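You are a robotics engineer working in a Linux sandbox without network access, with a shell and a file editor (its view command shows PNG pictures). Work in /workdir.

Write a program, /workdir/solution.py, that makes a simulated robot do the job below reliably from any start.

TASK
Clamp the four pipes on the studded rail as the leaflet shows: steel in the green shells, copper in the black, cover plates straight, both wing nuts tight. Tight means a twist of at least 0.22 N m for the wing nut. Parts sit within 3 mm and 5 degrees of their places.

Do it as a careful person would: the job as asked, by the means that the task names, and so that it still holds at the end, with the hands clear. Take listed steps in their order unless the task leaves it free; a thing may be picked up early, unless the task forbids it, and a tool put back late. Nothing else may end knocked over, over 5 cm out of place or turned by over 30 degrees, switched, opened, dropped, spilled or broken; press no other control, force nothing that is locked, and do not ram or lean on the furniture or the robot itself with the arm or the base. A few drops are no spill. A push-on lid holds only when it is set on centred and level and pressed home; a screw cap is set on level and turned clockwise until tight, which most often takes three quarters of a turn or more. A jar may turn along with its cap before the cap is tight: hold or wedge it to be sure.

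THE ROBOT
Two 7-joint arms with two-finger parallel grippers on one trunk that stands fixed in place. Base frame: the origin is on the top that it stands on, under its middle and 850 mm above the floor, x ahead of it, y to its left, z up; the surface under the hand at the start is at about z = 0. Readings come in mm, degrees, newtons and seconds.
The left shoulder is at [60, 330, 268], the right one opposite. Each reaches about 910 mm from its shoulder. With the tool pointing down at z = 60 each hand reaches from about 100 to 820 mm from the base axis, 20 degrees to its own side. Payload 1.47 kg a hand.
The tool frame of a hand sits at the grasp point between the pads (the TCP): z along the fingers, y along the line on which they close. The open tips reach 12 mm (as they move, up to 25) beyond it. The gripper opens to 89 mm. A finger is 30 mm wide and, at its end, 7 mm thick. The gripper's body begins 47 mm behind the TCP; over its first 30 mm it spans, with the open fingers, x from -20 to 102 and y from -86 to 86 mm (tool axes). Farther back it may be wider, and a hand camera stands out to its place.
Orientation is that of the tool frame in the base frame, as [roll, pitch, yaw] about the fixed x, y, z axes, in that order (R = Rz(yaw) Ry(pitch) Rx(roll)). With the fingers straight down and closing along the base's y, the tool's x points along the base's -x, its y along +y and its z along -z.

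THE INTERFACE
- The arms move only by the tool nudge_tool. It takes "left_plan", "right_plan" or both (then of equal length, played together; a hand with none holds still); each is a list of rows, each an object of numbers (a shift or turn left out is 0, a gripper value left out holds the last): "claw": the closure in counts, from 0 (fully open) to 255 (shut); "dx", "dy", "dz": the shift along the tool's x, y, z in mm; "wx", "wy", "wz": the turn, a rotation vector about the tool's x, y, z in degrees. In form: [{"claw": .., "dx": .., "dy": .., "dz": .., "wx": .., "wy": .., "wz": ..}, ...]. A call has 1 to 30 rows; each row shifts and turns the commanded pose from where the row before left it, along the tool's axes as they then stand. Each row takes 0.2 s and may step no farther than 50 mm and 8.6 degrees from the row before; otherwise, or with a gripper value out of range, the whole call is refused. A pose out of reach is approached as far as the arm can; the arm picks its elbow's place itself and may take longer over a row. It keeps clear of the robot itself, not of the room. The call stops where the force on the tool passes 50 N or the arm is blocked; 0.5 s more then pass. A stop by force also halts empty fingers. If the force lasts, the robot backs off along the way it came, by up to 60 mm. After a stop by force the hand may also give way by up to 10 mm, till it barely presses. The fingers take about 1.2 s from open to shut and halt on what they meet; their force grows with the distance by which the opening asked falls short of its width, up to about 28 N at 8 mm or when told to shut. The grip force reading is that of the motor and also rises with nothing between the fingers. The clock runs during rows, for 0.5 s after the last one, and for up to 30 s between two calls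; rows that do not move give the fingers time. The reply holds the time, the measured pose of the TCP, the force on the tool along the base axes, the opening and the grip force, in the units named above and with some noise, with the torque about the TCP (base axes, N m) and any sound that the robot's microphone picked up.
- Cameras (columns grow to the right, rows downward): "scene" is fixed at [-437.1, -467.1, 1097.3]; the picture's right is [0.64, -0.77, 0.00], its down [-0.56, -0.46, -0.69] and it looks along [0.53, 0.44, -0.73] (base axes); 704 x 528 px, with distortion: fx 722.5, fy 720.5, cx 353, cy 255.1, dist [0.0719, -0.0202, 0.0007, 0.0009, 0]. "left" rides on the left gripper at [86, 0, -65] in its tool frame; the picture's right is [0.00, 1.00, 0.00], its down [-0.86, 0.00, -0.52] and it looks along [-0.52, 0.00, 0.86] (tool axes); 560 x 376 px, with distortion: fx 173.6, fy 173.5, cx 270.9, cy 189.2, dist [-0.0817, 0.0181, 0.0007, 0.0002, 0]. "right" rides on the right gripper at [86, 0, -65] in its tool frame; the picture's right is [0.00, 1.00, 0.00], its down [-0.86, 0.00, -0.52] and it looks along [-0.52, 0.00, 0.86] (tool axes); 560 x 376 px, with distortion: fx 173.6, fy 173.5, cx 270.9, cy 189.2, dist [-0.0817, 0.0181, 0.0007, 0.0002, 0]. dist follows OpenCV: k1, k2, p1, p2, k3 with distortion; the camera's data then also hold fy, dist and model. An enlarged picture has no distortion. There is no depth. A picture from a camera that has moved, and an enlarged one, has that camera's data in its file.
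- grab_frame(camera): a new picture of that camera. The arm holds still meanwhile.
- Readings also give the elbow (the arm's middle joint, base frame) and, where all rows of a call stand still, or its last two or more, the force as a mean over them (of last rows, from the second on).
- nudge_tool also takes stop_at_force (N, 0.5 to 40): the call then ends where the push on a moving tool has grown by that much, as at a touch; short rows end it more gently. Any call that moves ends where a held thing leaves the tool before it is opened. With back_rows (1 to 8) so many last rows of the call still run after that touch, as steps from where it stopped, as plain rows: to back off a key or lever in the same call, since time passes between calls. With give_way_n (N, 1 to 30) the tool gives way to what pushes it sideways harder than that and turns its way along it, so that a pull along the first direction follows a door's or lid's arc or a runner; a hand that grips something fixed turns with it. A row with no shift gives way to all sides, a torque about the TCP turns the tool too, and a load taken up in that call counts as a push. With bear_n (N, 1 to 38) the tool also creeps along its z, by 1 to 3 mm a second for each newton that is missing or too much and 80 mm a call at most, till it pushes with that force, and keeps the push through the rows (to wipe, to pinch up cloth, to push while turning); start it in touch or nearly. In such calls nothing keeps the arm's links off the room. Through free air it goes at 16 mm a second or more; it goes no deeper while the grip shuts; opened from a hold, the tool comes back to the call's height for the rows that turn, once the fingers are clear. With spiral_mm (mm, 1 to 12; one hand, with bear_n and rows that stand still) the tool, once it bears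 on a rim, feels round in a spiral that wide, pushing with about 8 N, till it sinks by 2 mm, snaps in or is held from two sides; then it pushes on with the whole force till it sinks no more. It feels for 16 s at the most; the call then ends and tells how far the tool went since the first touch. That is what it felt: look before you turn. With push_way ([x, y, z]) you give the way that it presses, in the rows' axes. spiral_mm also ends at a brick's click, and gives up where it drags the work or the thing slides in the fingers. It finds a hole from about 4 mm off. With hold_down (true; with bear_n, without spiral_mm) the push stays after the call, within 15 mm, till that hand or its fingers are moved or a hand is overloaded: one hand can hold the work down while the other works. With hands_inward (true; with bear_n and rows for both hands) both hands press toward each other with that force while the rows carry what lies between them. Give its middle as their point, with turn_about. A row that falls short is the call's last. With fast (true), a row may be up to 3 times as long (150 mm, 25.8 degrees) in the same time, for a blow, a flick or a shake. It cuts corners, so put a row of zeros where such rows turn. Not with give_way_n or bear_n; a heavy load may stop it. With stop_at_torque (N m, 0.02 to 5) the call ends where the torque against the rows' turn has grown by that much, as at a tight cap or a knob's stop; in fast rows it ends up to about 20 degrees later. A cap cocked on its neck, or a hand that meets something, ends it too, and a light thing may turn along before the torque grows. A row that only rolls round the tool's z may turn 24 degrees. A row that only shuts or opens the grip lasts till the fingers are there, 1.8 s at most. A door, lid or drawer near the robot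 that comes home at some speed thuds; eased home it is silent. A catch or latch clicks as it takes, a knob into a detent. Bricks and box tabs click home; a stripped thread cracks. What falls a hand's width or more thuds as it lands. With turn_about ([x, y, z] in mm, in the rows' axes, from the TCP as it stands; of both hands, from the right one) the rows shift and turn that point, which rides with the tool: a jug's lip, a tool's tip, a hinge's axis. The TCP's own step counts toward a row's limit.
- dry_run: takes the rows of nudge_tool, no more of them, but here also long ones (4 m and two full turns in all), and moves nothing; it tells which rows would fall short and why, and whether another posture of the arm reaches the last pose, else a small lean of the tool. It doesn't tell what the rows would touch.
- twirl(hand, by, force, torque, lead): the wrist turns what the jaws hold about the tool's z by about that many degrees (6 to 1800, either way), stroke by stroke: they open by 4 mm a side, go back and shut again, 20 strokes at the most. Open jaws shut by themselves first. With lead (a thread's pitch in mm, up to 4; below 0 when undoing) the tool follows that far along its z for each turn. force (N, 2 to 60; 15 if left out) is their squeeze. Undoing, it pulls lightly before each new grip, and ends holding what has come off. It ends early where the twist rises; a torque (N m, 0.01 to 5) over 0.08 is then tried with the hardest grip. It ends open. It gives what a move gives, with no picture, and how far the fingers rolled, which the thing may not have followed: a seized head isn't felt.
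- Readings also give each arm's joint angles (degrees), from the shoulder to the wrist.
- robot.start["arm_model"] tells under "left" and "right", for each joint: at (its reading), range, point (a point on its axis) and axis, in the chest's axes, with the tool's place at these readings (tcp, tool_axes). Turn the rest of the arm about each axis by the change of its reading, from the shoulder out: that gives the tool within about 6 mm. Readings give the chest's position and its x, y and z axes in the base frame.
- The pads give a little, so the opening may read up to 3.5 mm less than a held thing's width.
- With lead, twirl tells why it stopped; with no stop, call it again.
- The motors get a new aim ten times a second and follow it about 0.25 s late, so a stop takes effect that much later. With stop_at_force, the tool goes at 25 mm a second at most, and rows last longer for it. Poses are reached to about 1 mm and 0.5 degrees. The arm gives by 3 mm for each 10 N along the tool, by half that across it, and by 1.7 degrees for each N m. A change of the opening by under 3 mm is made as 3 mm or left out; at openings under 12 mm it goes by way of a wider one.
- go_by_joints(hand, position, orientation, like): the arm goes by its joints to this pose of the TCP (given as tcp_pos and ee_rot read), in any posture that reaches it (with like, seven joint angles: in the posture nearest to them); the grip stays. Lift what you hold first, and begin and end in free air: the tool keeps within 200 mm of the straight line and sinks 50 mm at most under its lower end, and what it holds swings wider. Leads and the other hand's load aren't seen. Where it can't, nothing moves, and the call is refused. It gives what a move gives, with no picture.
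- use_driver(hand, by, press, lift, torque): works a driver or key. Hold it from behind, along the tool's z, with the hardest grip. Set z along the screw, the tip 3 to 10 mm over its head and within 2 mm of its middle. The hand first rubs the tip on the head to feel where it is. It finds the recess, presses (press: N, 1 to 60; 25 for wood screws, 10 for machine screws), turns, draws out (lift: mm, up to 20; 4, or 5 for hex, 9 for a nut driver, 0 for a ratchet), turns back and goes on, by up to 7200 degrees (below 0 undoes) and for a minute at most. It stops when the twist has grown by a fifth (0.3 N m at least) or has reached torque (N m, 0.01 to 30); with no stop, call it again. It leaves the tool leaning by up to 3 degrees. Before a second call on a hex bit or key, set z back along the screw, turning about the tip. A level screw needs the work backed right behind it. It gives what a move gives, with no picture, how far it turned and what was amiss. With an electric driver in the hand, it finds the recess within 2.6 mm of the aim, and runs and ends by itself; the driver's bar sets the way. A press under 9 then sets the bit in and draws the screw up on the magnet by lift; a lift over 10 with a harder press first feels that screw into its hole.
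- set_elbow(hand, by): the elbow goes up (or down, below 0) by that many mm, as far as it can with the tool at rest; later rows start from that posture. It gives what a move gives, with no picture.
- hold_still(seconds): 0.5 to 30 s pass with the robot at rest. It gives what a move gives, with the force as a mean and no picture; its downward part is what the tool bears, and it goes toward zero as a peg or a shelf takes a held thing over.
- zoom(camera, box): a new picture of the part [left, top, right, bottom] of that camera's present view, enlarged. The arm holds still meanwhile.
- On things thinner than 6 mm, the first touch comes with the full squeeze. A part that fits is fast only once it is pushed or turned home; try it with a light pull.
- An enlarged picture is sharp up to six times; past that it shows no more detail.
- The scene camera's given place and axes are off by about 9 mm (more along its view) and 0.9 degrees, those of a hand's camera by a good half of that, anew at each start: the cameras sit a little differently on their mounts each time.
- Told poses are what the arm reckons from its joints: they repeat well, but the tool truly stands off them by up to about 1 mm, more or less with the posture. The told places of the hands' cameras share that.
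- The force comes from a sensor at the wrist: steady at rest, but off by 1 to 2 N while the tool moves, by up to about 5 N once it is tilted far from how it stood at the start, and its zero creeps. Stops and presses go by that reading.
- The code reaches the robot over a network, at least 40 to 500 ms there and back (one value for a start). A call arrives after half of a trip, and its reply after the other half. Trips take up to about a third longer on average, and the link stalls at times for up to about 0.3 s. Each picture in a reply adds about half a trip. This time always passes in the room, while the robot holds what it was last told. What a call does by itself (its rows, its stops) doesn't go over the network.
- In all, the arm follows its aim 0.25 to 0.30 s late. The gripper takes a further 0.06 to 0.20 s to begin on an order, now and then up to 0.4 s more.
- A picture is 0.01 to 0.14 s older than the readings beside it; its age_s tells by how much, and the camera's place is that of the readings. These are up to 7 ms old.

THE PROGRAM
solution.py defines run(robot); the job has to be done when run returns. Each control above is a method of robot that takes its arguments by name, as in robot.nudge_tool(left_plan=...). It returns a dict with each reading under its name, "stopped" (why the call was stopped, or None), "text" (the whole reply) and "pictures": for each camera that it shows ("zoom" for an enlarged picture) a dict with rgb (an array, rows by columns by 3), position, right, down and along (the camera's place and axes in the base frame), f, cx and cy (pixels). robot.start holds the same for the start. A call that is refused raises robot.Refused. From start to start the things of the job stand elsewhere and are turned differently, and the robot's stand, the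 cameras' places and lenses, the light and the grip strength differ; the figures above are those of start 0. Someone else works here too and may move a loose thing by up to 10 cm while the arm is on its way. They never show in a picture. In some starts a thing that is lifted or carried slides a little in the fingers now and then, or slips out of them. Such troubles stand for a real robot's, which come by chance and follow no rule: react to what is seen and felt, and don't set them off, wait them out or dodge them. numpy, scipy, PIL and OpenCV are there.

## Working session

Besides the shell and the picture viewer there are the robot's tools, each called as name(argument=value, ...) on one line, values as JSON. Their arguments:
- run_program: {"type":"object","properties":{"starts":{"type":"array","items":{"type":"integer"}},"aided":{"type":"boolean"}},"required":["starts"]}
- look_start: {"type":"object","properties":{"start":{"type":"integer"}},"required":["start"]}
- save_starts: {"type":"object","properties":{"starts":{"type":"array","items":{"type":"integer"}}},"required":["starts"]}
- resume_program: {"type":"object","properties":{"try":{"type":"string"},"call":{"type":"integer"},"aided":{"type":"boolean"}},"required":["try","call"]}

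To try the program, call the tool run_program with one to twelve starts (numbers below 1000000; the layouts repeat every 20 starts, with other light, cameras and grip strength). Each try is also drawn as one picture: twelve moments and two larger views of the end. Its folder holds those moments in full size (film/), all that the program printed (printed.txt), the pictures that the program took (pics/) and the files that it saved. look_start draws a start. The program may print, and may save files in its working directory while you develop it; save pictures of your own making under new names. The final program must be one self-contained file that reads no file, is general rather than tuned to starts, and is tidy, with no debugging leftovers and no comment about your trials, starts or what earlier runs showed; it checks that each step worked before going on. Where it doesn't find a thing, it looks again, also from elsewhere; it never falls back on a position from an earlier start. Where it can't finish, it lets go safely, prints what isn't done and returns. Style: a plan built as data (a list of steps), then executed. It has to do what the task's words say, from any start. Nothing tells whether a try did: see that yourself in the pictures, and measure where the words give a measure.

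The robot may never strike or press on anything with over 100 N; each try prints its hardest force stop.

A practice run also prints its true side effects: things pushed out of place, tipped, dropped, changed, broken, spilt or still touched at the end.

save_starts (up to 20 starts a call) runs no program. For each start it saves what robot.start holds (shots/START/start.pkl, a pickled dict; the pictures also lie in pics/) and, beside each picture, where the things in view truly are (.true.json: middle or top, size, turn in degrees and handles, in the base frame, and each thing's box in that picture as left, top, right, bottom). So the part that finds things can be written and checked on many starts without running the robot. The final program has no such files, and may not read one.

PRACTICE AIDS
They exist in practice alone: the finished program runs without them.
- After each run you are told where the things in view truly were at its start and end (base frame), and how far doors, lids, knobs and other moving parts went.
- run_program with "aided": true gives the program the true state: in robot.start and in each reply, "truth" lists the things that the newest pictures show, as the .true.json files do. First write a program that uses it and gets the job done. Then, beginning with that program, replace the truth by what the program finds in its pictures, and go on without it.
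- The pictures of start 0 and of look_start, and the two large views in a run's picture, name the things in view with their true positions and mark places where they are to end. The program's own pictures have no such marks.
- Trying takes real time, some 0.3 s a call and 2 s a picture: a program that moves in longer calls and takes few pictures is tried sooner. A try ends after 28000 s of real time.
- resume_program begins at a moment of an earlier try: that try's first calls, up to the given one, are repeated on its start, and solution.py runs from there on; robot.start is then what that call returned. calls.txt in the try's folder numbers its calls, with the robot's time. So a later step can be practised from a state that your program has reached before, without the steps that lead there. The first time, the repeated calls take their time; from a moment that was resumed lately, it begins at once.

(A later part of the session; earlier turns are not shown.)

```bash
cd /workdir; cat dev/hook.py dev/off.py dev/load.py dev/near.py dev/sl.sh dev/dryall.sh dev/sub.py dev/res.sh; ls runs | tail -30
```

```text
# ======== development hooks
import pickle, time, inspect
np.set_printoptions(precision=2,suppress=True,linewidth=170)
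LOG={'n':0,'label':'','truth':None,'calls':0}
_view_init=View.__init__
def _saving_init(self,picture,hand):
    _view_init(self,picture,hand)
    fr=inspect.stack(0)[2]; L=fr.frame.f_locals; cell=hand.cell
    if fr.function.startswith('<') or fr.function=='look_at': fr=inspect.stack(0)[3]; L=fr.frame.f_locals
    kind=L.get('kind') or getattr(L.get('part'),'kind',None)
    LOG['n']+=1; self.name='v%03d_%s%s'%(LOG['n'],fr.function.replace('_',''),'-'+hand.side[0]+('-'+kind.name.split()[0] if kind and fr.function!='survey' else ''))
    extra={k:L[k] for k in('point','radius','spot') if k in L}
    if 'part' in L and L['part'] in cell.parts: extra['part']=cell.parts.index(L['part'])
    pickle.dump(dict(png=cv2.imencode('.png',self.rgb)[1].tobytes(),f=self.focal,cx=self.centre[0],cy=self.centre[1],tool=self.tool,gap=self.gap,side=hand.side,camera=hand.camera,truth=LOG['truth'],extra=extra,rail=cell.rail,board=cell.board,robot=cell.robot_solids(),call=LOG['calls'],joints=[h.joints for h in cell.hands],parts=[(p.kind.name,p.pose,p.placed) for p in cell.parts],load=(hand.load.kind.name,hand.load_pose) if hand.load else None),open(self.name+'.pkl','wb'))
View.__init__=_saving_init
_call=Cell.call
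def _logging_call(self,control,**a):
    LOG['calls']+=1
    try: r=_call(self,control,**a)
    except Refusal as e: note('REFUSED',e,a,[h.joints for h in self.hands]); raise
    if r.get('truth') is not None: LOG['truth']=r['truth']
    return r
Cell.call=_logging_call
def note(*a): print(*a,file=open('log.txt','a'))
def things_of(t): return t['things'] if isinstance(t,dict) else t
_print=print
def print(*a,**k):
    if 'file' in k: return _print(*a,**k)
    note('##',round(LOG.get('t',0)),'call',LOG['calls'],*a)
    if not str(a[0]).startswith('Done'): _print(round(LOG.get('t',0)),*a)
def truth_near(kind,p):
    ts=[t for t in things_of(LOG['truth'] or []) if t['name'].split()[0]==kind.name.split()[0]]
    if not ts: return 'no truth'
    t=min(ts,key=lambda t:np.linalg.norm(np.array(t['centre'])-p)); return 'err %s (yaw %s tilt %s)'%((p-np.array(t['centre'])).round(1),t['yaw'],t['tilt'])
def yaw_of(P): return round(float(np.degrees(np.arctan2(P[1,0],P[0,0]))),1)
def wrap(name,after=None,before=None):
    f=globals()[name]
    def g(*a,**k):
        if before: before(*a,**k)
        r=f(*a,**k)
        if after: after(r,*a,**k)
        return r
    globals()[name]=g
def state(cell):
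    ix=lambda p: cell.parts.index(p) if p else None
    return dict(board=cell.board,rail=cell.rail,parts=[(p.kind.name,p.pose,p.placed) for p in cell.parts],hands=[(h.camera,h.aim,ix(h.load),h.load_pose,h.load_origin,h.load_seen) for h in cell.hands],bias=[h.bias for h in cell.hands],reading={k:v for k,v in cell.reading.items() if k not in('pictures','truth')},start={k:(v if k!='pictures' else {c:{**p,'rgb':p['rgb'].shape} for c,p in v.items()}) for k,v in cell.robot.start.items() if k!='truth'},calls=LOG['calls'])
def save_state(cell,name): pickle.dump(state(cell),open('s%03d_%s.pkl'%(LOG['calls'],name),'wb'))
def f1(x): return np.round(x,1)
wrap('identify',lambda f,cell,views,kind,point,*a,**k: note('  identify',[v.name for v in views],(point-cell.board[:3,3]).round(),'->',f1(f.pose[:3,3]-cell.board[:3,3]),'yaw',yaw_of(f.pose),'up',f.pose[2,:3],'q %.2f'%f.quality,truth_near(kind,f.pose[:3,3])))
wrap('fit_on_rail',lambda f,cell,view,part,pose: note('  on rail',view.name,f1(untwist(inverse(pose)@f.pose)),'q %.2f'%f.quality,truth_near(part.kind,f.pose[:3,3])))
wrap('fit_rail',lambda f,cell,views,*a: note('  rail',[v.name for v in views],f1(f.pose[:3,3]),yaw_of(f.pose),'q %.2f'%f.quality))
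wrap('take',None,lambda cell,part,c: note(' take',LOG['calls'],part.kind.name,f1(part.pose[:3,3]-cell.board[:3,3]),c.hand.side,'FINAL' if c.final else 'stage','w %.1f o %.0f'%(c.grip.width,c.opening),'at',f1(c.grip.pose[:3,3]+c.grip.pose[:3,2]*finger_reach(c.grip.width)),'lean %.0f -> %.0f'%(angle((part.pose@c.grip.pose)[:3,2],-UP),angle((c.goal@c.grip.pose)[:3,2],-UP)),'goal',f1(c.goal[:3,3]-cell.board[:3,3]),'tip %.0f'%angle(c.goal[:3,2],UP)))
wrap('grasp',lambda r,hand,part,grip: note('  gap',hand.gap,'force',hand.read('force'),f1(untwist(hand.load_pose@grip.pose))))
wrap('seen_in_hand',lambda r,hand,*a: note('  in hand',LOG['n'],f1(untwist(r@inverse(hand.load_pose))[3:]),f1(r[:3,3]-hand.load_pose[:3,3]),'gap',hand.gap,truth_near(hand.load.kind,(hand.pose@hand.load_pose)[:3,3])))
wrap('release',None,lambda hand: note('  release at',f1(untwist(inverse(hand.cell.rail)@hand.load.pose)[:3]),hand.read('force')))
wrap('choose_part',None,lambda cell,step: save_state(cell,'choose'))
_move=Hand.move
def _noting_move(self,control,**a):
    p,t=self.pose,self.cell.reading['time_s']
    try: return _move(self,control,**a)
    finally:
        r=self.cell.reading; LOG['t']=r['time_s']
        _print(LOG['calls'],round(r['time_s']),self.side[0],control[:5],*[k[:6] for k in a if k in('bear_n','spiral_mm','stop_at_force','stop_at_torque')],self.joints.round(),f1(self.pose[:3,3]),self.gap,self.read('force'),self.read('wrist_torque')[2],(r['stopped'] or '')[:150],file=open('moves.txt','a'))
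        if r['stopped'] or 'bear_n' in a or 'stop_at_torque' in a or a.get(self.side+'_plan',[{}])[0]=={'wz':2.5}: note('    move',LOG['calls'],{k:v for k,v in a.items() if k in('bear_n','spiral_mm','stop_at_force','stop_at_torque')},f1(self.pose[:3,3]-p[:3,3]),'turn %.0f gap %.0f'%(untwist(inverse(p)@self.pose)[5],self.gap),'F',self.read('force'),'T',self.read('wrist_torque'),'%.1fs'%(r['time_s']-t),(r['stopped'] or '')[:70])
Hand.move=_noting_move
wrap('rake_out',lambda r,cell,part,d: note('  raked to',f1(part.pose[:3,3]-cell.board[:3,3])),lambda cell,part,d: note(' rake',LOG['calls'],part.kind.name,f1(part.pose[:3,3]-cell.board[:3,3]),d.hand.side,'by',d.way.round(),'tool z',d.start[:3,2],'y',d.start[:3,1],'end',f1((d.start@d.poker.end)[:3,3]-cell.board[:3,3]),(d.start@d.poker.end)[:3,2],'PIPE' if d.poker.pipe else ''))
wrap('calibrate',lambda r,hand: note('  camera',hand.side,f1(untwist(inverse(CAMERA)@hand.camera))))
def restore_state(robot,S,fresh=True):
    """A cell in a saved state; the readings are the robot's if fresh."""
    now=robot.start; st=dict(S['start']); st['pictures']={c:{**p,'rgb':np.zeros(p['rgb'],np.uint8)} for c,p in st['pictures'].items()}
    robot.start=st; cell=Cell(robot); cell.reading=now if fresh and 'left_tcp_pos' in now else S['reading']
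    kinds={k.name:k for k in(GREEN,BLACK,STEEL,COPPER,PLATE,NUT)}
    cell.board,cell.rail=S['board'],S['rail']; cell.parts=[Part(kinds[n],P,pl) for n,P,pl in S['parts']]
    for h,(h.camera,h.aim,i,h.load_pose,h.load_origin,h.load_seen) in zip(cell.hands,S['hands']): h.load=None if i is None else cell.parts[i]
    for h,b in zip(cell.hands,S.get('bias',[])): h.bias=b
    LOG['calls']=S['calls']; return cell
exec(open('/workdir/dev/load.py').read()); exec(open('/workdir/dev/fake.py').read()); LOG={}
_h=open('/workdir/dev/hook.py').read(); exec(_h[_h.index('def restore_state'):])
import sys,glob,pickle,time,json,os
os.environ['OMP_NUM_THREADS']=os.environ['OPENBLAS_NUM_THREADS']='1'
sys.path.insert(0,'/workdir/dev')
for f in sorted(glob.glob('/workdir/src/*.py')): exec(compile(open(f).read(),f,'exec'))
np.set_printoptions(precision=2,suppress=True,linewidth=170); cv2.setNumThreads(1)
exec(open('/workdir/dev/truth.py').read())
import lay
BYNAME={k.name:k for k in KINDS.values()}
class FakeCell(Cell):
    def __init__(s,d):
        s.rail,s.board,s.hands,s.d=d['rail'],d.get('board',d['rail']),[],d
        s.parts=[Part(BYNAME[n],P,pl) for n,P,pl in d['parts']]
    def robot_solids(s): return s.d.get('robot',[])
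class FakeHand: pass
def loadview(f):
    d=pickle.load(open(f,'rb')); h=FakeHand(); h.side,h.camera,h.pose,h.gap,h.cell=d['side'],d['camera'],d['tool'],d['gap'],FakeCell(d)
    h.load,h.load_pose=(Part(BYNAME[d['load'][0]],np.eye(4)),d['load'][1]) if d.get('load') else (None,None)
    v=View(dict(rgb=cv2.imdecode(np.frombuffer(d['png'],np.uint8),1),f=d['f'],cx=d['cx'],cy=d['cy']),h); v.d=d; v.cell=h.cell; v.x=d['extra']; v.name=f.split('/')[-1][:-4]; v.file=f
    return v
def views(run,pat): return [loadview(f) for f in sorted(glob.glob(run+'/v*'+pat+'*.pkl'))]
def truths(run):
    k=int(run.rstrip('/').split('start')[-1])%20; ts=lay.things(k); rail=truth_rail(ts); return rail,[truth_part(t,rail) for t in ts]
def montage(ims,cols,scale=1,f='/workdir/v/a.png',names=None):
    ims=[cv2.resize(np.ascontiguousarray(i),None,fx=scale,fy=scale,interpolation=cv2.INTER_AREA) for i in ims]
    h=max(i.shape[0] for i in ims); w=max(i.shape[1] for i in ims); rows=(len(ims)+cols-1)//cols
    m=np.zeros((h*rows,w*cols,3),np.uint8)
    for k,i in enumerate(ims):
        if i.ndim==2: i=np.dstack([i]*3)
        i=np.ascontiguousarray(i.astype(np.uint8))
        if names: cv2.putText(i,names[k],(3,11),0,.4,(255,0,0),1)
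        m[k//cols*h:k//cols*h+i.shape[0],k%cols*w:k%cols*w+i.shape[1]]=i
    cv2.imwrite(f,m[...,::-1])
def overlay(v,items,k=1,colour=(255,0,255),im=None):
    im=cv2.resize(v.rgb,None,fx=k,fy=k,interpolation=cv2.INTER_CUBIC) if im is None else im
    for it in items:
        o=it if isinstance(it,Outline) else Outline(v,it[0],inverse(v.camera)@it[1],v.fingers())
        for p,r in zip(o.pixels,o.rim):
            p=(p+.5)*k-.5
            if 0<=p[0]<im.shape[1]-1 and 0<=p[1]<im.shape[0]-1: cv2.circle(im,(int(round(p[0])),int(round(p[1]))),1,colour if r else (0,255,255),-1)
    return im
exec(open('/workdir/dev/off.py').read())
import re
def near(run,call,n=3):
    st=max((f for f in glob.glob(run+'/s*_choose.pkl') if int(f.split('/')[-1][1:4])<=call)); cell=offline(st,int(run.split('start')[-1])%20)
    l=[l for l in open(run+'/moves.txt') if int(l.split()[0])==call][0]; m=re.findall(r'\[([^]]*)\]',l); q=np.array(m[0].split(),float); p=np.array(m[1].split(),float); gap=float(l.split(']')[2].split()[0])
    h=cell.hands[l.split()[2]=='l']; T=h.chain.tool(q); body=gripper_balls(gap); c,r=h.balls(q[None],body); c=c[0]+p-T[:3,3]
    print(run[-8:],call,'tcp',p-cell.board[:3,3],'x',T[:3,0],'y',T[:3,1],'z',T[:3,2],'gap',gap,'q',q)
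    out=[]
    for P,half in cell.solids():
        d=distance_to_boxes(c,[(P,half)])-r; d[:7]=99; i=d.argmin(); out.append((d[i],i,P[:3,3]-cell.board[:3,3],half))
    for d,i,P,half in sorted(out,key=lambda e:e[0])[:n]: print('   %.1f'%d,'arm %d'%i if i<25 else body[i-25].round(),'at',(c[i]-cell.board[:3,3]).round(),'solid',P.round(),half.round())
if __name__=='__main__':
    for a in sys.argv[1:]: r,c=a.split(':'); near('/workdir/runs/'+r,int(c),4)
# sl.sh run from-regex [lines]
awk -v r="$2" '$0~r{p=1} p' /workdir/runs/$1/log.txt | grep -v "release at" | sed 's/identify \[.v\([0-9]*\)_\([a-z]\)[^]]*\] \[[^]]*\]/v\1\2/; s/stopped in row/row/; s/(.* hand): the force.*//; s/{.stop_at_force.: \(.\)}/f\1/; s/ T \[[^]]*\]//; s/  */ /g; s/\[ /[/g; s/\. / /g' | cut -c1-150 | head -${3:-40}
#!/bin/bash
# dry run on the given layouts, two at a time
cd /workdir
one(){ DRY=/tmp/dry$1 timeout 1500 python3 dev/dry.py $1 hook.py blind.py > /tmp/dry_$1.txt 2>&1; }
export -f one
printf '%s\n' "$@" | xargs -P2 -I{} bash -c 'one {}'
for k in "$@"; do echo "== $k: $(grep -c ' take ' /tmp/dry$k/log.txt) takes"; awk '{$1="";print}' /tmp/dry_$k.txt | uniq -c | cut -c1-170; done
def sub(f,a,b):
    import glob
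    f=glob.glob('/workdir/src/'+f+'*')[0] if '/' not in f else f
    s=open(f).read(); assert s.count(a)==1,(f,a,s.count(a)); open(f,'w').write(s.replace(a,b))
#!/bin/bash
# res.sh statefile : builds a solution that goes on from a saved state
cd /workdir
python3 dev/embed.py $1 > /tmp/state_embed.py
cat > /tmp/res_run.py <<'E'
def run(robot):
    cell=restore_state(robot,STATE)
    to_do=PLAN[sum(p.placed for p in cell.parts):][:STEPS]
    try:
        while to_do:
            carry_out(cell,to_do[0]); print(f'Done: {to_do.pop(0).words}')
    except Trouble as trouble: print('Stopped',trouble)
E
echo "STEPS=${2:-20}" >> /tmp/state_embed.py
bash dev/mk.sh dev/hook.py /tmp/state_embed.py /tmp/res_run.py
036_start36
037_start128
037_start129
037_start130
037_start131
037_start132
037_start133
037_start134
037_start135
038_start136
038_start137
038_start138
038_start139
038_start140
038_start143
038_start144
038_start145
039_start136
040_start141
040_start142
040_start146
040_start147
040_start149
040_start150
040_start151
040_start152
040_start153
040_start154
040_start156
040_start159
```

```bash
cd /workdir; cat src/b_arm.py src/e1_view.py src/e2_fit.py
```

```text
# ---------------------------------------------------------------- room and robot as solids

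def box(low, high, frame=np.eye(4)):
    """A solid as its middle's pose and its half sizes."""
    low, high = np.array(low, float), np.array(high, float)
    return frame @ shift(*(low + high) / 2), np.abs(high - low) / 2


def moved(frame, boxes):
    return [(frame @ pose, half) for pose, half in boxes]


def distance_to_boxes(points, boxes):
    """Each point's distance from the nearest box, below 0 inside one."""
    flat = points.reshape(-1, 3).astype(np.float32)
    nearest = np.full(len(flat), 1e3, np.float32)
    for pose, half in boxes:
        back = inverse(pose).astype(np.float32)
        over = np.abs(back[:3, :3] @ flat.T + back[:3, 3:]) - half.astype(np.float32)[:, None]
        outside = np.sqrt((np.maximum(over, 0) ** 2).sum(0))
        nearest = np.minimum(nearest, outside + np.minimum(over.max(0), 0))
    return nearest.reshape(points.shape[:-1])


def distance_between_balls(a, a_radius, b, b_radius):
    """The least gap between two sets of balls, for each of a stack of postures."""
    square = (a ** 2).sum(-1)[..., :, None] + (b ** 2).sum(-1)[..., None, :] - 2 * a @ np.swapaxes(b, -1, -2)
    return (np.sqrt(np.maximum(square, 0)) - a_radius[:, None] - b_radius).min((-1, -2))


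def finger_reach(gap):
    """How far the finger tips stand beyond the tool point at this opening."""
    return np.sqrt(55.0 ** 2 - (gap / 2 - 9) ** 2) - 30.0


def gripper_balls(gap):
    """The gripper as balls (x, y, z, radius) in the tool frame; all but the fingers have a margin."""
    y, z = gap / 2, finger_reach(gap)
    side = [(x, y + 3.3, z - back, 3.4) for x in np.linspace(-12.6, 12.6, 5) for back in (3.4, 10, 18, 27, 36)]
    side += [(x, y + out, z, 0) for x in (-15.5, 15.5) for out in (0, 6.6)]
    side += [(0, y + 7.5, z - 14, 6.5), (0, y + 9, z - 25, 7), (0, y + 12, z - 35, 9),
             (9, y + 11, z - 46, 12), (-9, y + 11, z - 46, 12), (0, y + 19, z - 52, 13),
             (0, y + 26, z - 63, 19.5), (0, y / 2 + 37, z / 2 - 77, 19),
             (0, 14, -69, 23), (0, 30, -69, 23), (0, 22, -92, 32), (0, 12, -118, 40)]
    side += [(84, 6, -78, 14), (96, 6, -79, 15), (91, 6, -89, 14), (-44, 7, -89, 18), (-44, 7, -108, 18), (0, 42, -162, 14)]
    middle = [(0, 0, -69, 23), (0, 0, -150, 45), (70, 0, -95, 12), (55, 0, -106, 12), (40, 0, -117, 12)]
    return np.array(side + [(x, -y, z, r) for x, y, z, r in side] + middle)


# The right arm, stretched upward, as (link, x, y, z, radius) from its shoulder; the left is its mirror image.
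ARM_BALLS = np.array([
    (0, 0, 0, -240, 48), (0, 0, 0, -200, 48), (0, 0, 0, -160, 48), (0, 0, 0, -120, 48), (1, 0, 0, -70, 50),
    (1, 0, 0, 0, 54), (1, 0, 40, 0, 50), (2, 0, 90, 0, 50), (2, 0, 95, 60, 48), (2, 0, 55, 120, 48),
    (2, 0, 0, 170, 48), (3, 0, 0, 240, 50), (3, 52, -20, 293, 50), (4, 52, -85, 293, 46), (4, 15, -85, 340, 44),
    (4, -25, -20, 385, 48), (4, -25, 0, 440, 44), (5, -25, 0, 490, 42), (5, -25, -35, 550, 42),
    (5, -25, -72, 600, 40), (5, -25, -72, 635, 40), (6, -25, -10, 635, 42), (6, -101, 0, 605, 42),
    (6, -101, 0, 650, 42), (6, -101, 0, 700, 42)], float)
MAST_BALLS = np.array([(-10 - 0.33 * h, 0, 120 + h, 32 + 0.02 * h) for h in range(0, 560, 35)]
                      + [(-140, y, 790, 90) for y in (-50, 50)] + [(0, 0, 35, 58)], float)
ROBOT_FEET = [box((-110, -32, 92), (75, 32, 120)),
              *[box((-r, -r, 0), (r, r, top), shift(x, y) @ turn(z=yaw))
                for x, y, r, top in ((0, 0, 42, 90), (60, 330, 47, 12), (60, -330, 47, 12)) for yaw in (0, 30, 60)]]


class Chain:
    """An arm's kinematics, for many postures at once."""

    def __init__(self, model, chest, mirrored):
        self.limits = np.array(model['range']) - [(0, 0), (0, 0), (0, 0), (-30, 2), (0, 0), (0, 0), (-6, 6)]
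        self.points, self.axes = apply(chest, model['point']), unit(model['axis']) @ chest[:3, :3].T
        tool = shift(*model['tcp'])
        tool[:3, :3] = Rotation.from_matrix(np.transpose(model['tool_axes'])).as_matrix()
        upright = self.links(-np.array([model['at']]))[0]
        self.points = np.array([apply(link, point) for link, point in zip(upright, self.points)])
        self.axes = np.array([link[:3, :3] @ axis for link, axis in zip(upright, self.axes)])
        self.tool_at_zero = upright[7] @ chest @ tool
        self.ball_link, self.ball_radius = ARM_BALLS[:, 0].astype(int), ARM_BALLS[:, 4]
        self.ball_centre = self.points[0] + ARM_BALLS[:, 1:4] * (1, -1 if mirrored else 1, 1)

    def links(self, joints):
        poses = np.tile(np.eye(4), (len(joints), 8, 1, 1))
        for i, (axis, point) in enumerate(zip(self.axes, self.points)):
            cross, angles = np.cross(np.eye(3), axis), np.radians(joints[:, i])[:, None, None]
            step = poses[:, i + 1]
            step[:, :3, :3] += np.sin(angles) * cross + (1 - np.cos(angles)) * (cross @ cross)
            step[:, :3, 3] = point - step[:, :3, :3] @ point
            poses[:, i + 1] = poses[:, i] @ step
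        return poses

    def tool(self, joints):
        return self.links(np.array([joints], float))[0, 7] @ self.tool_at_zero

    def balls(self, joints):
        """The arm's ball centres and the tool's poses."""
        links = self.links(joints)
        own = links[:, self.ball_link]
        return (own[..., :3, :3] @ self.ball_centre[..., None])[..., 0] + own[..., :3, 3], links[:, 7] @ self.tool_at_zero

    def solve(self, goal, seeds, rounds=30):
        """From each seed, the nearby posture that puts the tool at the goal, and whether there is one."""
        joints = np.array(seeds, float)
        for _ in range(rounds):
            links = self.links(joints)
            tool = links[:, 7] @ self.tool_at_zero
            spin = Rotation.from_matrix(goal[:3, :3] @ np.swapaxes(tool[:, :3, :3], 1, 2)).as_rotvec()
            error = np.c_[(goal[:3, 3] - tool[:, :3, 3]) / 300, spin]
            size = np.linalg.norm(error, axis=1)
            if size.max() < 1e-4:
                break
            axes = (links[:, :7, :3, :3] @ self.axes[..., None])[..., 0]
            points = (links[:, :7, :3, :3] @ self.points[..., None])[..., 0] + links[:, :7, :3, 3]
            slopes = np.concatenate([np.cross(axes, tool[:, None, :3, 3] - points) / 300, axes], 2)
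            damped = np.swapaxes(slopes, 1, 2) @ slopes + (1e-5 + 0.05 * size ** 2)[:, None, None] * np.eye(6)
            joints += np.degrees(slopes @ np.linalg.solve(damped, error[..., None]))[..., 0]
        middle = self.limits.mean(1)
        return (joints - middle + 180) % 360 - 180 + middle, size < 1e-3

    def slack(self, joints):
        """How far the joint nearest to its end is from it."""
        return np.minimum(joints - self.limits[:, 0], self.limits[:, 1] - joints).min(-1)



# ---------------------------------------------------------------- pictures

BINS = 8                # the directions into which edges are sorted


def blur(image, sigma):
    return cv2.GaussianBlur(image, (0, 0), sigma)


def sample(image, pixels):
    flat = pixels.reshape(1, -1, 2) if pixels.ndim == 2 else pixels
    values = cv2.remap(image, flat.astype(np.float32), None, cv2.INTER_LINEAR, borderMode=cv2.BORDER_REPLICATE)
    return values[0] if pixels.ndim == 2 else values


class View:
    """An enlarged picture from a hand's camera."""

    def __init__(self, picture, hand):
        self.hand, self.tool, self.gap = hand, hand.pose, hand.gap
        self.rgb, self.focal, self.centre = picture['rgb'], picture['f'], np.array([picture['cx'], picture['cy']])
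        self.size = np.array(self.rgb.shape[1::-1])
        self.smooth = blur(self.rgb.astype(np.float32), 1.0)
        self.tone = np.log(self.smooth + 30)
        self.cache = {}
        self.robot = self.fingers() + hand.cell.robot_solids()

    @property
    def camera(self):
        return self.tool @ self.hand.camera

    def pixels(self, points):
        """Where points of the camera's frame show."""
        return points[..., :2] / np.maximum(points[..., 2:], 1.0) * self.focal + self.centre

    def where(self, points):
        """Where points of the base frame show."""
        return self.pixels(apply(inverse(self.camera), points))

    def shows(self, pixels, border=2):
        return ((pixels > border) & (pixels < self.size - 1 - border)).all(-1)

    def point(self, pixel, height):
        """The point at this height that shows at a pixel."""
        ray = self.camera[:3, :3] @ np.r_[(pixel - self.centre) / self.focal, 1]
        return self.camera[:3, 3] + ray * (height - self.camera[2, 3]) / ray[2]

    def scale(self, point):
        """Pixels for each mm at a point of the base frame."""
        return self.focal / max(apply(inverse(self.camera), point)[2], 1.0)

    def likeness(self, colour):
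        """How much each pixel looks like a colour, from 0 to 1."""
        if colour not in self.cache:
            self.cache[colour] = colour_likeness(self.smooth, colour)
        return self.cache[colour]

    def edges(self):
        """For each direction, how clearly a sharp edge runs across it at each pixel, from 0 to 1."""
        if 'edges' not in self.cache:
            across, down = (cv2.Sobel(self.tone, cv2.CV_32F, *order) / 8 for order in ((1, 0), (0, 1)))
            xx, xy, yy = (blur((a * b).sum(2), 0.7) for a, b in ((across, across), (across, down), (down, down)))
            grain = np.sqrt(np.percentile(xx + yy, 30))
            maps = []
            for heading in np.arange(BINS) * np.pi / BINS:
                c, s = np.cos(heading), np.sin(heading)
                power = np.maximum(xx * c * c + 2 * xy * c * s + yy * s * s, 0).astype(np.float32)
                ridge = np.maximum(np.sqrt(power) - 0.8 * blur(np.sqrt(power), 3.5) - grain, 0)
                maps.append(np.minimum(ridge / 0.025, 1) * (power / (xx + yy + 1e-9)) ** 2)
            self.cache['edges'] = np.array(maps, np.float32)
        return self.cache['edges']

    def fingers(self):
        """The fingers as solids."""
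        y, z = self.gap / 2, finger_reach(self.gap)
        pieces = [((-16.5, y, -40), (16.5, y + 7, z)), ((-7, y, -40), (7, y + 14, z - 8)), ((-20, y - 2, -60), (22, y + 30, z - 36))]
        return [box(np.multiply(low, (1, side, 1)), np.multiply(high, (1, side, 1)), self.tool) for low, high in pieces for side in (1, -1)]


def colour_likeness(rgb, colour):
    red, green, blue = np.moveaxis(rgb, -1, 0) + 8
    light = rgb.mean(-1) + 8
    warmth = (red - blue) / (red + blue)
    if colour == 'green':
        likeness = ((green - np.maximum(red, blue)) / green - 0.06) / 0.12
    elif colour == 'black':
        likeness = np.minimum((0.75 - light / np.percentile(light, 70)) / 0.2, (0.24 - np.abs(warmth)) / 0.08)
        likeness = np.minimum(likeness, 1 - colour_likeness(rgb, 'green'))
    elif colour == 'brass':
        likeness = np.minimum((warmth - 0.1) / 0.1, (green / red - 0.6) / 0.1)
    elif colour == 'copper':
        likeness = np.minimum((warmth - 0.1) / 0.1, (0.75 - green / red) / 0.1)
    elif colour == 'wood':
        likeness = (warmth - 0.15) / 0.15
    else:
        likeness = np.minimum((0.22 - np.abs(warmth)) / 0.1, 1 - colour_likeness(rgb, 'green'))
    return np.clip(likeness, 0, 1).astype(np.float32)


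def hidden_by(solids, eye, points):
    """Which points one of the solids hides from the eye."""
    hidden = np.zeros(len(points), bool)
    for pose, half in solids:
        back = inverse(pose)
        start = apply(back, eye)
        ways = apply(back, points) - start + 1e-9
        first, second = (-half - start) / ways, (half - start) / ways
        enter, leave = np.minimum(first, second).max(1), np.maximum(first, second).min(1)
        hidden |= (enter < leave) & (leave > 0) & (enter < 1 - 1.5 / np.linalg.norm(ways, axis=1))
    return hidden


def in_the_way(views, solids, point, radius):
    """The solids that may hide something within a radius of a point."""
    return [(pose, half) for pose, half in solids
            if any(hidden_by([(pose, half + radius)], view.camera[:3, 3], point[None])[0] for view in views)]


def snap(hand, points, margin):
    """A view that holds these points of the base frame, with a margin round them."""
    lens = hand.cell.robot.start['pictures'][hand.side]
    size = np.array(lens['rgb'].shape[1::-1], float)
    local = apply(inverse(hand.pose @ hand.camera), np.reshape(points, (-1, 3)))
    local = (local[:, None] + margin * np.array([(1, 0, 0), (-1, 0, 0), (0, 1, 0), (0, -1, 0)])).reshape(-1, 3)
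    local[:, :2] = np.clip(local[:, :2] / np.maximum(local[:, 2:], 1), -1.7, 1.7)
    local[:, 2] = 1
    matrix = np.array([[lens['f'], 0, lens['cx']], [0, lens['fy'], lens['cy']], [0, 0, 1]])
    raw = cv2.projectPoints(local, np.zeros(3), np.zeros(3), matrix, np.array(lens['dist'], float))[0][:, 0]
    half = size / 2 * np.clip((np.ptp(raw, axis=0) / size).max(), 1 / 6, 0.9)
    middle = np.clip((raw.min(0) + raw.max(0)) / 2, half, size - half)
    frame = np.round(np.r_[middle - half, middle + half]).astype(int).tolist()
    return View(hand.cell.call('zoom', camera=hand.side, box=frame)['pictures']['zoom'], hand)


def sight_poses(hand, point, distance, slants, unlike, solids):
    """Tool poses from which the camera sees a point freely, with their costs, the nearest first."""
    options = []
    for yaw, bearing, slant in itertools.product(range(0, 360, 30), (0, 45, -45, 90, -90), slants):
        way = apply(turn(z=yaw + bearing) @ turn(y=-slant), UP)
        tool = turn(z=yaw) @ DOWN
        tool[:3, 3] = point + distance * way - apply(tool, hand.camera[:3, 3])
        if unlike is None or angle(way, unlike - point) > 28:
            options.append((sum(apart(hand.pose, tool)) + 3 * (slant - slants[0]) ** 2 / 10 + abs(bearing), tool, way))
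    costs, tools, ways = map(np.array, zip(*options))
    reaches = np.arange(45, distance, 15.0)
    hidden = np.maximum(30 * (1 - reaches / distance) - distance_to_boxes(point + reaches[:, None] * ways[:, None], solids), 0).max(1)
    costs += 30 * hidden
    free = finger_room(solids, tools, [hand.gap]) > 25
    return [(costs[i], tools[i]) for i in np.argsort(costs) if free[i]]


def go_to_see(cell, point, distance, slants, unlike=None, without=None):
    """Takes a camera to a clear sight of a point, from another side than `unlike`; returns its hand, or None."""
    for hand in cell.hands[::-1] if point[1] > 300 else cell.hands:
        for _, tool in sight_poses(hand, point, distance, slants, unlike, cell.solids(without))[:25]:
            if postures := hand.postures([tool], hand.body(), margin=24):
                with contextlib.suppress(Trouble):
                    hand.travel([tool], postures[0][1])
                    return hand
    return None

# ---------------------------------------------------------------- fitting shapes to pictures

class Outline:
    """The edges of a shape that show in a view, when it has a pose (local) in the camera's frame."""

    def __init__(self, view, shape, local, solids=(), every=1):
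        rays = unit(inverse(local)[:3, 3] - shape.points)
        first, second = (rays * shape.first).sum(1), (rays * shape.second).sum(1)
        chosen = np.flatnonzero((first * second < 0) | (shape.sharp & (first > 0) & (second > 0)))[::every]
        points, rays, ways = shape.points[chosen], rays[chosen], shape.ways[chosen]
        bulge, outward = unit(shape.first[chosen] + shape.second[chosen]), np.cross(ways, rays)
        weights = np.linalg.norm(outward, axis=1) * shape.spacing * every
        outward = unit(outward) * np.where((outward * bulge).sum(1) < 0, -1, 1)[:, None]
        march = rays[:, None] * np.geomspace(0.7, 2 * shape.half.max(), 14)[:, None]
        rim = (first * second < 0)[chosen] & ~shape.holds((points + 0.8 * outward)[:, None] - march).any(1)
        seen = apply(local, points)
        pixels = view.pixels(seen)
        along, out = (view.pixels(apply(local, points + 0.2 * way)) - pixels for way in (ways, outward))
        normals = unit(along[:, ::-1] * (1, -1))
        normals *= np.where((normals * out).sum(1) < 0, -1, 1)[:, None]
        keep = ~shape.holds((points + 0.5 * bulge)[:, None] + march).any(1)
        self.length = weights[keep].sum()
        if solids:
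            keep &= view.shows(pixels) & ~hidden_by(solids, view.camera[:3, 3], apply(view.camera, seen))
        self.view, self.points, self.pixels, self.normals = view, points[keep], pixels[keep], normals[keep]
        self.rim, self.weights, self.scales = rim[keep], weights[keep], view.focal / np.maximum(seen[keep, 2], 1)
        self.bins = np.round(np.arctan2(*self.normals.T[::-1]) * BINS / np.pi).astype(int) % BINS

    def contrast(self, colour, pixels, steps):
        """The likeness to a colour a step inside and a step outside the edge."""
        likeness = self.view.likeness(colour)
        return sample(likeness, pixels - steps), sample(likeness, pixels + steps)

    def matches(self, colour, reach):
        """For each point, the pixel within reach that is likeliest its edge, and how much that counts."""
        span = np.maximum(reach * self.scales, 2.0)
        steps = span[:, None] * np.linspace(-1, 1, int(np.clip(4 * span.max(), 9, 61)) | 1)
        line = self.pixels[:, None] + steps[..., None] * self.normals[:, None]
        across, along = self.normals[:, None], self.normals[:, None, ::-1] * (1, -1)
        slope = sum(sample(self.view.tone, line + 0.7 * across + k * along) - sample(self.view.tone, line - 0.7 * across + k * along)
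                    for k in (-1.5, 0, 1.5))
        strength = np.linalg.norm(slope, axis=2) / 4.2
        merit = np.sqrt(np.minimum(strength, 0.15)) * np.exp(-0.7 * (steps / span[:, None]) ** 2)
        if colour:
            inner, outer = self.contrast(colour, line, across * np.maximum(0.8 * self.scales, 2)[:, None, None])
            merit *= np.where(self.rim[:, None], 0.4 + 0.3 * inner + np.maximum(inner - outer, 0), 1)
        peaks = (strength[:, 1:-1] > strength[:, :-2]) & (strength[:, 1:-1] >= strength[:, 2:])
        rows, best = np.arange(len(steps)), np.argmax(merit[:, 1:-1] * peaks, 1) + 1
        before, peak, after = (strength[rows, best + k] for k in (-1, 0, 1))
        fine = np.clip(0.5 * (before - after) / np.minimum(before - 2 * peak + after, -1e-9), -0.5, 0.5)
        offsets = steps[rows, best] + fine * (steps[:, 1] - steps[:, 0])
        weights = self.weights * peaks.any(1) * np.clip((peak - 0.008) / 0.04, 0, 1)
        return self.pixels + offsets[:, None] * self.normals, weights

    def evidence(self, colour):
        """How many mm of edge speak for the shape being there, less those that speak against it."""
        if not len(self.points):
            return 0.0
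        steps = np.maximum(0.6 * self.scales, 1.0)[:, None, None] * np.linspace(-1, 1, 5)[:, None]
        line = np.clip(np.round(self.pixels[:, None] + steps * self.normals[:, None]), 0, self.view.size - 1).astype(int)
        merit = self.view.edges()[self.bins[:, None], line[..., 1], line[..., 0]].max(1) - 0.35
        if colour:
            inner, outer = self.contrast(colour, self.pixels, self.normals * np.maximum(1.2 * self.scales, 2)[:, None])
            merit += self.rim * (inner - 0.4 * outer - 0.6)
        return float(merit @ self.weights)


def adjust(sights, spread, reaches):
    """The parameters with which the shapes fit their views best.

    A sight is (view, shape, colour, solids, place); place turns the parameters into the shape's
    pose in the camera's frame. The spread tells how far from zero each parameter is likely to be.
    """
    spread = np.array(spread, float)
    values = np.zeros(len(spread))
    for reach in reaches:
        slopes, misfits, weights = [], [], []
        for view, shape, colour, solids, place in sights:
            outline = Outline(view, shape, place(values), solids, every=1 + (reach > 2))
            if not len(outline.points):
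                continue
            targets, weight = outline.matches(colour, reach)
            trials = np.array([place(values + step) for step in np.vstack([0 * values, 0.01 * np.diag(spread)])])
            across = ((view.pixels(apply(trials, outline.points)) - targets) * outline.normals).sum(2) / outline.scales
            slopes.append((across[1:] - across[0]).T / 0.01)
            misfits.append(across[0])
            weights.append(weight)
        if not slopes:
            break
        slopes, misfits, weights = np.vstack(slopes), np.concatenate(misfits), np.concatenate(weights)
        step, tolerance = np.zeros(len(spread)), max(reach / 3.5, 0.25)
        for _ in range(6):
            trust = weights / (1 + ((misfits + slopes @ step) / tolerance) ** 2) / tolerance ** 2 / 10
            step = -np.linalg.solve((slopes.T * trust) @ slopes + np.eye(len(spread)), (slopes.T * trust) @ misfits + values / spread)
        values = values + step * spread
    return values


def nudged(pose, six, axes=np.eye(4)):
    """A pose shifted along, and turned about its own middle round, the given axes."""
    frame = axes.copy()
    frame[:3, 3] = pose[:3, 3]
    return frame @ twist(six) @ inverse(frame) @ pose


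def refine(views, shape, colour, pose, spread, reaches, solids=(), axes=np.eye(4)):
    """The pose near the given one that fits the views best."""
    sights = [(view, shape, colour, [*solids, *view.fingers()], lambda six, back=inverse(view.camera): back @ nudged(pose, six, axes))
              for view in views]
    return nudged(pose, adjust(sights, spread, reaches), axes)


def judge(views, shape, colour, pose, solids=()):
    """The evidence for a pose, for each mm of edge that ought to show, and in all."""
    outlines = [Outline(view, shape, inverse(view.camera) @ pose, [*solids, *view.fingers()]) for view in views]
    evidence = sum(outline.evidence(colour) for outline in outlines)
    return evidence / (sum(max(outline.weights.sum(), 0.5 * outline.length) for outline in outlines) + 1), evidence


class Scanner:
    """A coarse map of a view, for sliding outlines over it."""

    def __init__(self, view, colour, scale, cell):
        self.view, self.shrink, self.cell = view, min(1.0, 1 / (scale * cell)), max(cell, 1 / scale)
        wide = np.ones((int(1.2 * cell * scale) * 2 + 1,) * 2, np.uint8)
        maps = [blur(cv2.dilate(edges, wide), 0.7 * cell * scale) - 0.4 for edges in view.edges()]
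        maps += [view.likeness(colour) - 0.7, 0.1 - 0.4 * view.likeness(colour)] if colour else [0 * maps[0]] * 2
        self.maps = np.array([cv2.resize(layer, None, fx=self.shrink, fy=self.shrink, interpolation=cv2.INTER_AREA) for layer in maps])
        self.windows = {}

    def slide(self, outline, radius):
        """The best merit of an outline within a radius (mm) of where it is, and the shift in pixels that has it."""
        reach = int(radius / self.cell) + 1
        if reach not in self.windows:
            padded = np.pad(self.maps, [(0, 0)] + [(2 * reach + 1,) * 2] * 2, constant_values=-0.03)
            self.windows[reach] = np.lib.stride_tricks.sliding_window_view(padded, (2 * reach + 1,) * 2, (1, 2))
        windows, rim = self.windows[reach], outline.rim
        steps = outline.normals[rim] * 1.8 * self.cell * outline.scales[rim, None]
        pixels = np.vstack([outline.pixels, outline.pixels[rim] - steps, outline.pixels[rim] + steps])
        layers = np.r_[outline.bins, np.repeat([BINS, BINS + 1], rim.sum())]
        weights = np.r_[outline.weights, outline.weights[rim], outline.weights[rim]].astype(np.float32)
        cells = np.clip(np.round((pixels + 0.5) * self.shrink - 0.5).astype(int) + reach + 1, 0, np.array(windows.shape[2:0:-1]) - 1)
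        merits = np.tensordot(weights, windows[layers, cells[:, 1], cells[:, 0]], 1)
        row, column = np.unravel_index(np.argmax(merits), merits.shape)
        return float(merits[row, column]), np.array([column - reach, row - reach]) / self.shrink

    def place(self, shape, pose, radius, every=3):
        """The best merit of a shape when it is slid level from a pose, and the pose that has it."""
        view = self.view
        merit, pixels = self.slide(Outline(view, shape, inverse(view.camera) @ pose, every=every), radius)
        return merit, shift(*view.point(view.where(pose[:3, 3]) + pixels, pose[2, 3]) - pose[:3, 3]) @ pose
```

```bash
cd /workdir; for r in 149 154; do echo == $r; grep -n "slipped" runs/040_start$r/log.txt; done; bash dev/sl.sh 040_start154 "take .* wing" 60
```

```text
== 149
31:## 107 call 67 green shell, grooves up, on the left stud: the green shell slipped out of the fingers
171:## 549 call 299 cover plate on the left stud: the cover plate slipped out of the fingers
214:## 702 call 393 wing nut tight on the left stud: the wing nut slipped out of the fingers
== 154
194:## 687 call 352 wing nut tight on the left stud: the wing nut slipped out of the fingers
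 take 339 wing nut [245.3 -313.5 20 ] right stage w 40.8 o 57 at [-0 -7.3 11.5] lean 0 -> 64 goal [-43.1 -385.2 24.9] tip 26
 v089r -> [247.3 -312.2 20 ] yaw -14.0 up [-0 1 0.] q 0.72 err [-0 0.5 0 ] (yaw -14.0 tilt 90)
## 667 call 344 wing nut tight on the left stud: the wing nut needs another grip
 take 344 wing nut [247.3 -312.2 20 ] right stage w 40.8 o 57 at [0 3.7 -7 ] lean 45 -> 19 goal [-43.1 -385.2 24.9] tip 26
 v090r -> [247.5 -313.1 20 ] yaw -13.9 up [-0 1 0.] q 0.41 err [0.2 -0.4 0 ] (yaw -14.0 tilt 90)
 gap 40.0 force [-1 -1.2 3.4] [-0.4 0 0.7 -0 -0.3 -0 ]
 in hand 91 [-0.2 -6.7 0.5] [0.5 0 -0.6] gap 40.0 err [-0.4 -0.5 -1 ] (yaw -15.0 tilt 90)
## 687 call 352 wing nut tight on the left stud: the wing nut slipped out of the fingers
 v093e -> [97.4 -421.4 22.5] yaw 156.8 up [-0 0 1.] q 0.09 err [49.1 -167.7 2.5] (yaw 144.0 tilt 90)
 v094e -> [163.9 -331.6 29 ] yaw 14.3 up [0 1 0.] q 0.03 err [115.6 -77.8 9 ] (yaw 144.0 tilt 90)
 v095e -> [164.5 -266.3 31.5] yaw 17.5 up [-0 -0 1.] q 0.02 err [116.2 -12.5 11.5] (yaw 144.0 tilt 90)
 v097e -> [164.7 -334.3 28 ] yaw 11.3 up [0 0.87 -0.5 ] q -0.03 err [116.4 -80.6 8 ] (yaw 144.0 tilt 90)
 v098e -> [199.1 -218 20 ] yaw -93.3 up [-0 1 0.] q 0.04 err [150.8 35.7 0 ] (yaw 144.0 tilt 90)
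 v099e -> [271.7 -199.8 20 ] yaw -87.3 up [-0 1 -0.] q 0.02 err [223.3 54 0 ] (yaw 144.0 tilt 90)
 v101e -> [281.8 -292.1 20 ] yaw -150.5 up [-0 1 -0.] q 0.16 err [233.5 -38.4 0 ] (yaw 144.0 tilt 90)
 v102e -> [156.8 -271.2 28 ] yaw 13.6 up [0 0.87 -0.5 ] q -0.06 err [108.5 -17.4 8 ] (yaw 144.0 tilt 90)
 v103e -> [298.7 -410.5 9.1] yaw 175.5 up [0.36 0.93 -0 ] q -0.06 err [158.4 -44.8 -204.9] (yaw -176.0 tilt 52)
 v105e -> [270.7 -304.7 20 ] yaw -144.5 up [0 1 0.] q 0.07 err [222.3 -50.9 0 ] (yaw 144.0 tilt 90)
 v106e -> [293.7 -414 15.6] yaw 161.0 up [0.44 0.89 -0.12] q -0.01 err [245.3 -160.2 -4.4] (yaw 144.0 tilt 90)
 v107e -> [145.1 -271.2 29 ] yaw 169.1 up [0 1 0.] q -0.02 err [96.7 -17.5 9 ] (yaw 144.0 tilt 90)
 v109e -> [135 -328.8 31.5] yaw 165.5 up [0 -0 1.] q 0.13 err [86.6 -75 11.5] (yaw 144.0 tilt 90)
 v111e -> [115.7 -251.8 22.5] yaw 24.0 up [0 -0 1.] q 0.03 err [67.4 2 2.5] (yaw 144.0 tilt 90)
 v113e -> [88.9 -254.2 20 ] yaw 86.3 up [0 1 0.] q 0.11 err [40.6 -0.4 0 ] (yaw 144.0 tilt 90)
 v115e -> [-111.9 91.9 10.5] yaw 103.9 up [0 0 1.] q 0.01 err [-59.2 98.7 -224.5] (yaw 64.0 tilt 52)
 v117e -> [-164.3 156.6 7 ] yaw -179.2 up [0 0.87 -0.5 ] q -0.06 err [-212.7 410.3 -13 ] (yaw 144.0 tilt 90)
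 v118e -> [-13.7 262.7 30.5] yaw 90.0 up [0 -0 1.] q -0.09 err [-62.1 516.5 10.5] (yaw 144.0 tilt 90)
 v119e -> [-9.9 251.6 30.5] yaw 103.1 up [0 0 1.] q -0.11 err [-58.2 505.4 10.5] (yaw 144.0 tilt 90)
 v121e -> [-9 257.2 30.5] yaw 90.4 up [0 -0 1.] q 0.09 err [-57.3 511 10.5] (yaw 144.0 tilt 90)
 v122e -> [-14.1 413.4 28 ] yaw -53.0 up [0 1 -0.] q 0.04 err [-62.4 667.2 8 ] (yaw 144.0 tilt 90)
 v123e -> [123.8 243.9 28 ] yaw -90.3 up [-0 1 0.] q -0.02 err [75.4 497.6 8 ] (yaw 144.0 tilt 90)
 v125e -> [83.3 -398.3 22.5] yaw 44.6 up [-0 -0 1.] q 0.08 err [35 -144.5 2.5] (yaw 144.0 tilt 90)
 v126e -> [163.7 -331.2 29 ] yaw 14.1 up [0 1 0.] q 0.04 err [115.4 -77.4 9 ] (yaw 144.0 tilt 90)
 v127e -> [167.8 -266 31.5] yaw 17.5 up [-0 -0 1.] q 0.01 err [119.4 -12.2 11.5] (yaw 144.0 tilt 90)
 v129e -> [164.9 -332.6 29 ] yaw 166.6 up [-0 1 -0.] q -0.05 err [116.6 -78.8 9 ] (yaw 144.0 tilt 90)
 v130e -> [180.1 -229.5 20 ] yaw -177.2 up [-0 1 0.] q 0.05 err [131.7 24.2 0 ] (yaw 144.0 tilt 90)
 v131e -> [272.5 -196.3 20 ] yaw -113.9 up [-0 1 0.] q 0.09 err [224.1 57.4 0 ] (yaw 144.0 tilt 90)
 v133e -> [160.3 -270.1 28 ] yaw 11.7 up [0 0.87 -0.5 ] q 0.01 err [112 -16.4 8 ] (yaw 144.0 tilt 90)
 v134e -> [161.2 -329.3 29 ] yaw 165.7 up [-0 1 -0.] q -0.07 err [112.8 -75.6 9 ] (yaw 144.0 tilt 90)
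 v135e -> [273.9 -195 20 ] yaw -114.5 up [-0 1 0.] q 0.13 err [225.5 58.8 0 ] (yaw 144.0 tilt 90)
 v137e -> [53.2 -231.2 20 ] yaw 160.0 up [0 1 -0.] q 0.05 err [4.9 22.5 0 ] (yaw 144.0 tilt 90)
 v138e -> [168.2 -271.2 29 ] yaw -88.5 up [-0 1 -0.] q 0.09 err [119.9 -17.4 9 ] (yaw 144.0 tilt 90)
 v139e -> [159 -334.4 28 ] yaw 9.8 up [0 0.87 -0.5 ] q -0.01 err [110.7 -80.6 8 ] (yaw 144.0 tilt 90)
 v141e -> [-64.9 -232.7 22.5] yaw 131.2 up [0 0 1.] q 0.13 err [-113.3 21 2.5] (yaw 144.0 tilt 90)
 v142e -> [135.4 -271.5 29 ] yaw 89.3 up [0 1 -0.] q 0.05 err [87 -17.8 9 ] (yaw 144.0 tilt 90)
 v143e -> [145.2 -334.9 28 ] yaw -4.4 up [-0 0.87 -0.5 ] q 0.02 err [96.9 -81.2 8 ] (yaw 144.0 tilt 90)
 v145e -> [-79.9 -55.4 20 ] yaw -103.7 up [0 1 0.] q 0.05 err [-128.3 198.4 0 ] (yaw 144.0 tilt 90)
 v147e -> [77.2 115 20 ] yaw -67.5 up [0 1 0.] q 0.01 err [6.8 173.8 -193 ] (yaw -116.0 tilt 52)
 v149e -> [-145.6 20.7 10.5] yaw 19.3 up [-0 -0 1.] q -0.01 err [-128.9 20.5 -203.5] (yaw -116.0 tilt 52)
 v150e -> [-114.3 77.6 12.1] yaw -43.1 up [0.31 0.81 -0.5 ] q -0.02 err [-97.7 77.4 -200.9] (yaw -116.0 tilt 52)
 v152e -> [118.8 406.8 28 ] yaw 42.1 up [-0 1 0.] q 0.05 err [70.5 660.5 8 ] (yaw 144.0 tilt 90)
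 v153e -> [114.4 305.5 27 ] yaw 50.3 up [0 0.87 -0.5 ] q 0.05 err [66.1 559.3 7 ] (yaw 144.0 tilt 90)
 v154e -> [113.1 353 27 ] yaw 54.8 up [0 0.87 -0.5 ] q 0.05 err [64.7 606.7 7 ] (yaw 144.0 tilt 90)
 v156e -> [120 404.2 28 ] yaw 50.9 up [-0 1 -0.] q 0.08 err [71.6 657.9 8 ] (yaw 144.0 tilt 90)
 v157e -> [-13.1 384.9 30.5] yaw 100.7 up [0 -0 1.] q 0.13 err [-61.4 638.7 10.5] (yaw 144.0 tilt 90)
 v158e -> [116.7 350 28 ] yaw 95.2 up [0 1 -0.] q 0.00 err [68.3 603.8 8 ] (yaw 144.0 tilt 90)
 take 446 wing nut [45.2 -256.3 20 ] left stage w 40.8 o 57 at [-0 -7.3 11.5] lean 0 -> 0 goal [31.9 -384.9 20 ] tip 90
 v159r -> [47.7 -253.7 20 ] yaw 143.2 up [0 1 0.] q 0.78 err [-0.7 0 0 ] (yaw 144.0 tilt 90)
 gap 40.4 force [0 -0.1 0.3] [0.1 0 -0.3 -0 -0 -0 ]
 in hand 160 [0 1.4 -0.2] [0.8 -0.1 0.1] gap 40.4 err [0.3 0.1 -0 ] (yaw 144.0 tilt 90)
 in hand 161 [0 1.4 -0.4] [0.8 -0 0.2] gap 40.4 err [0.6 -0.1 -0.6] (yaw 91.0 tilt 90)
```

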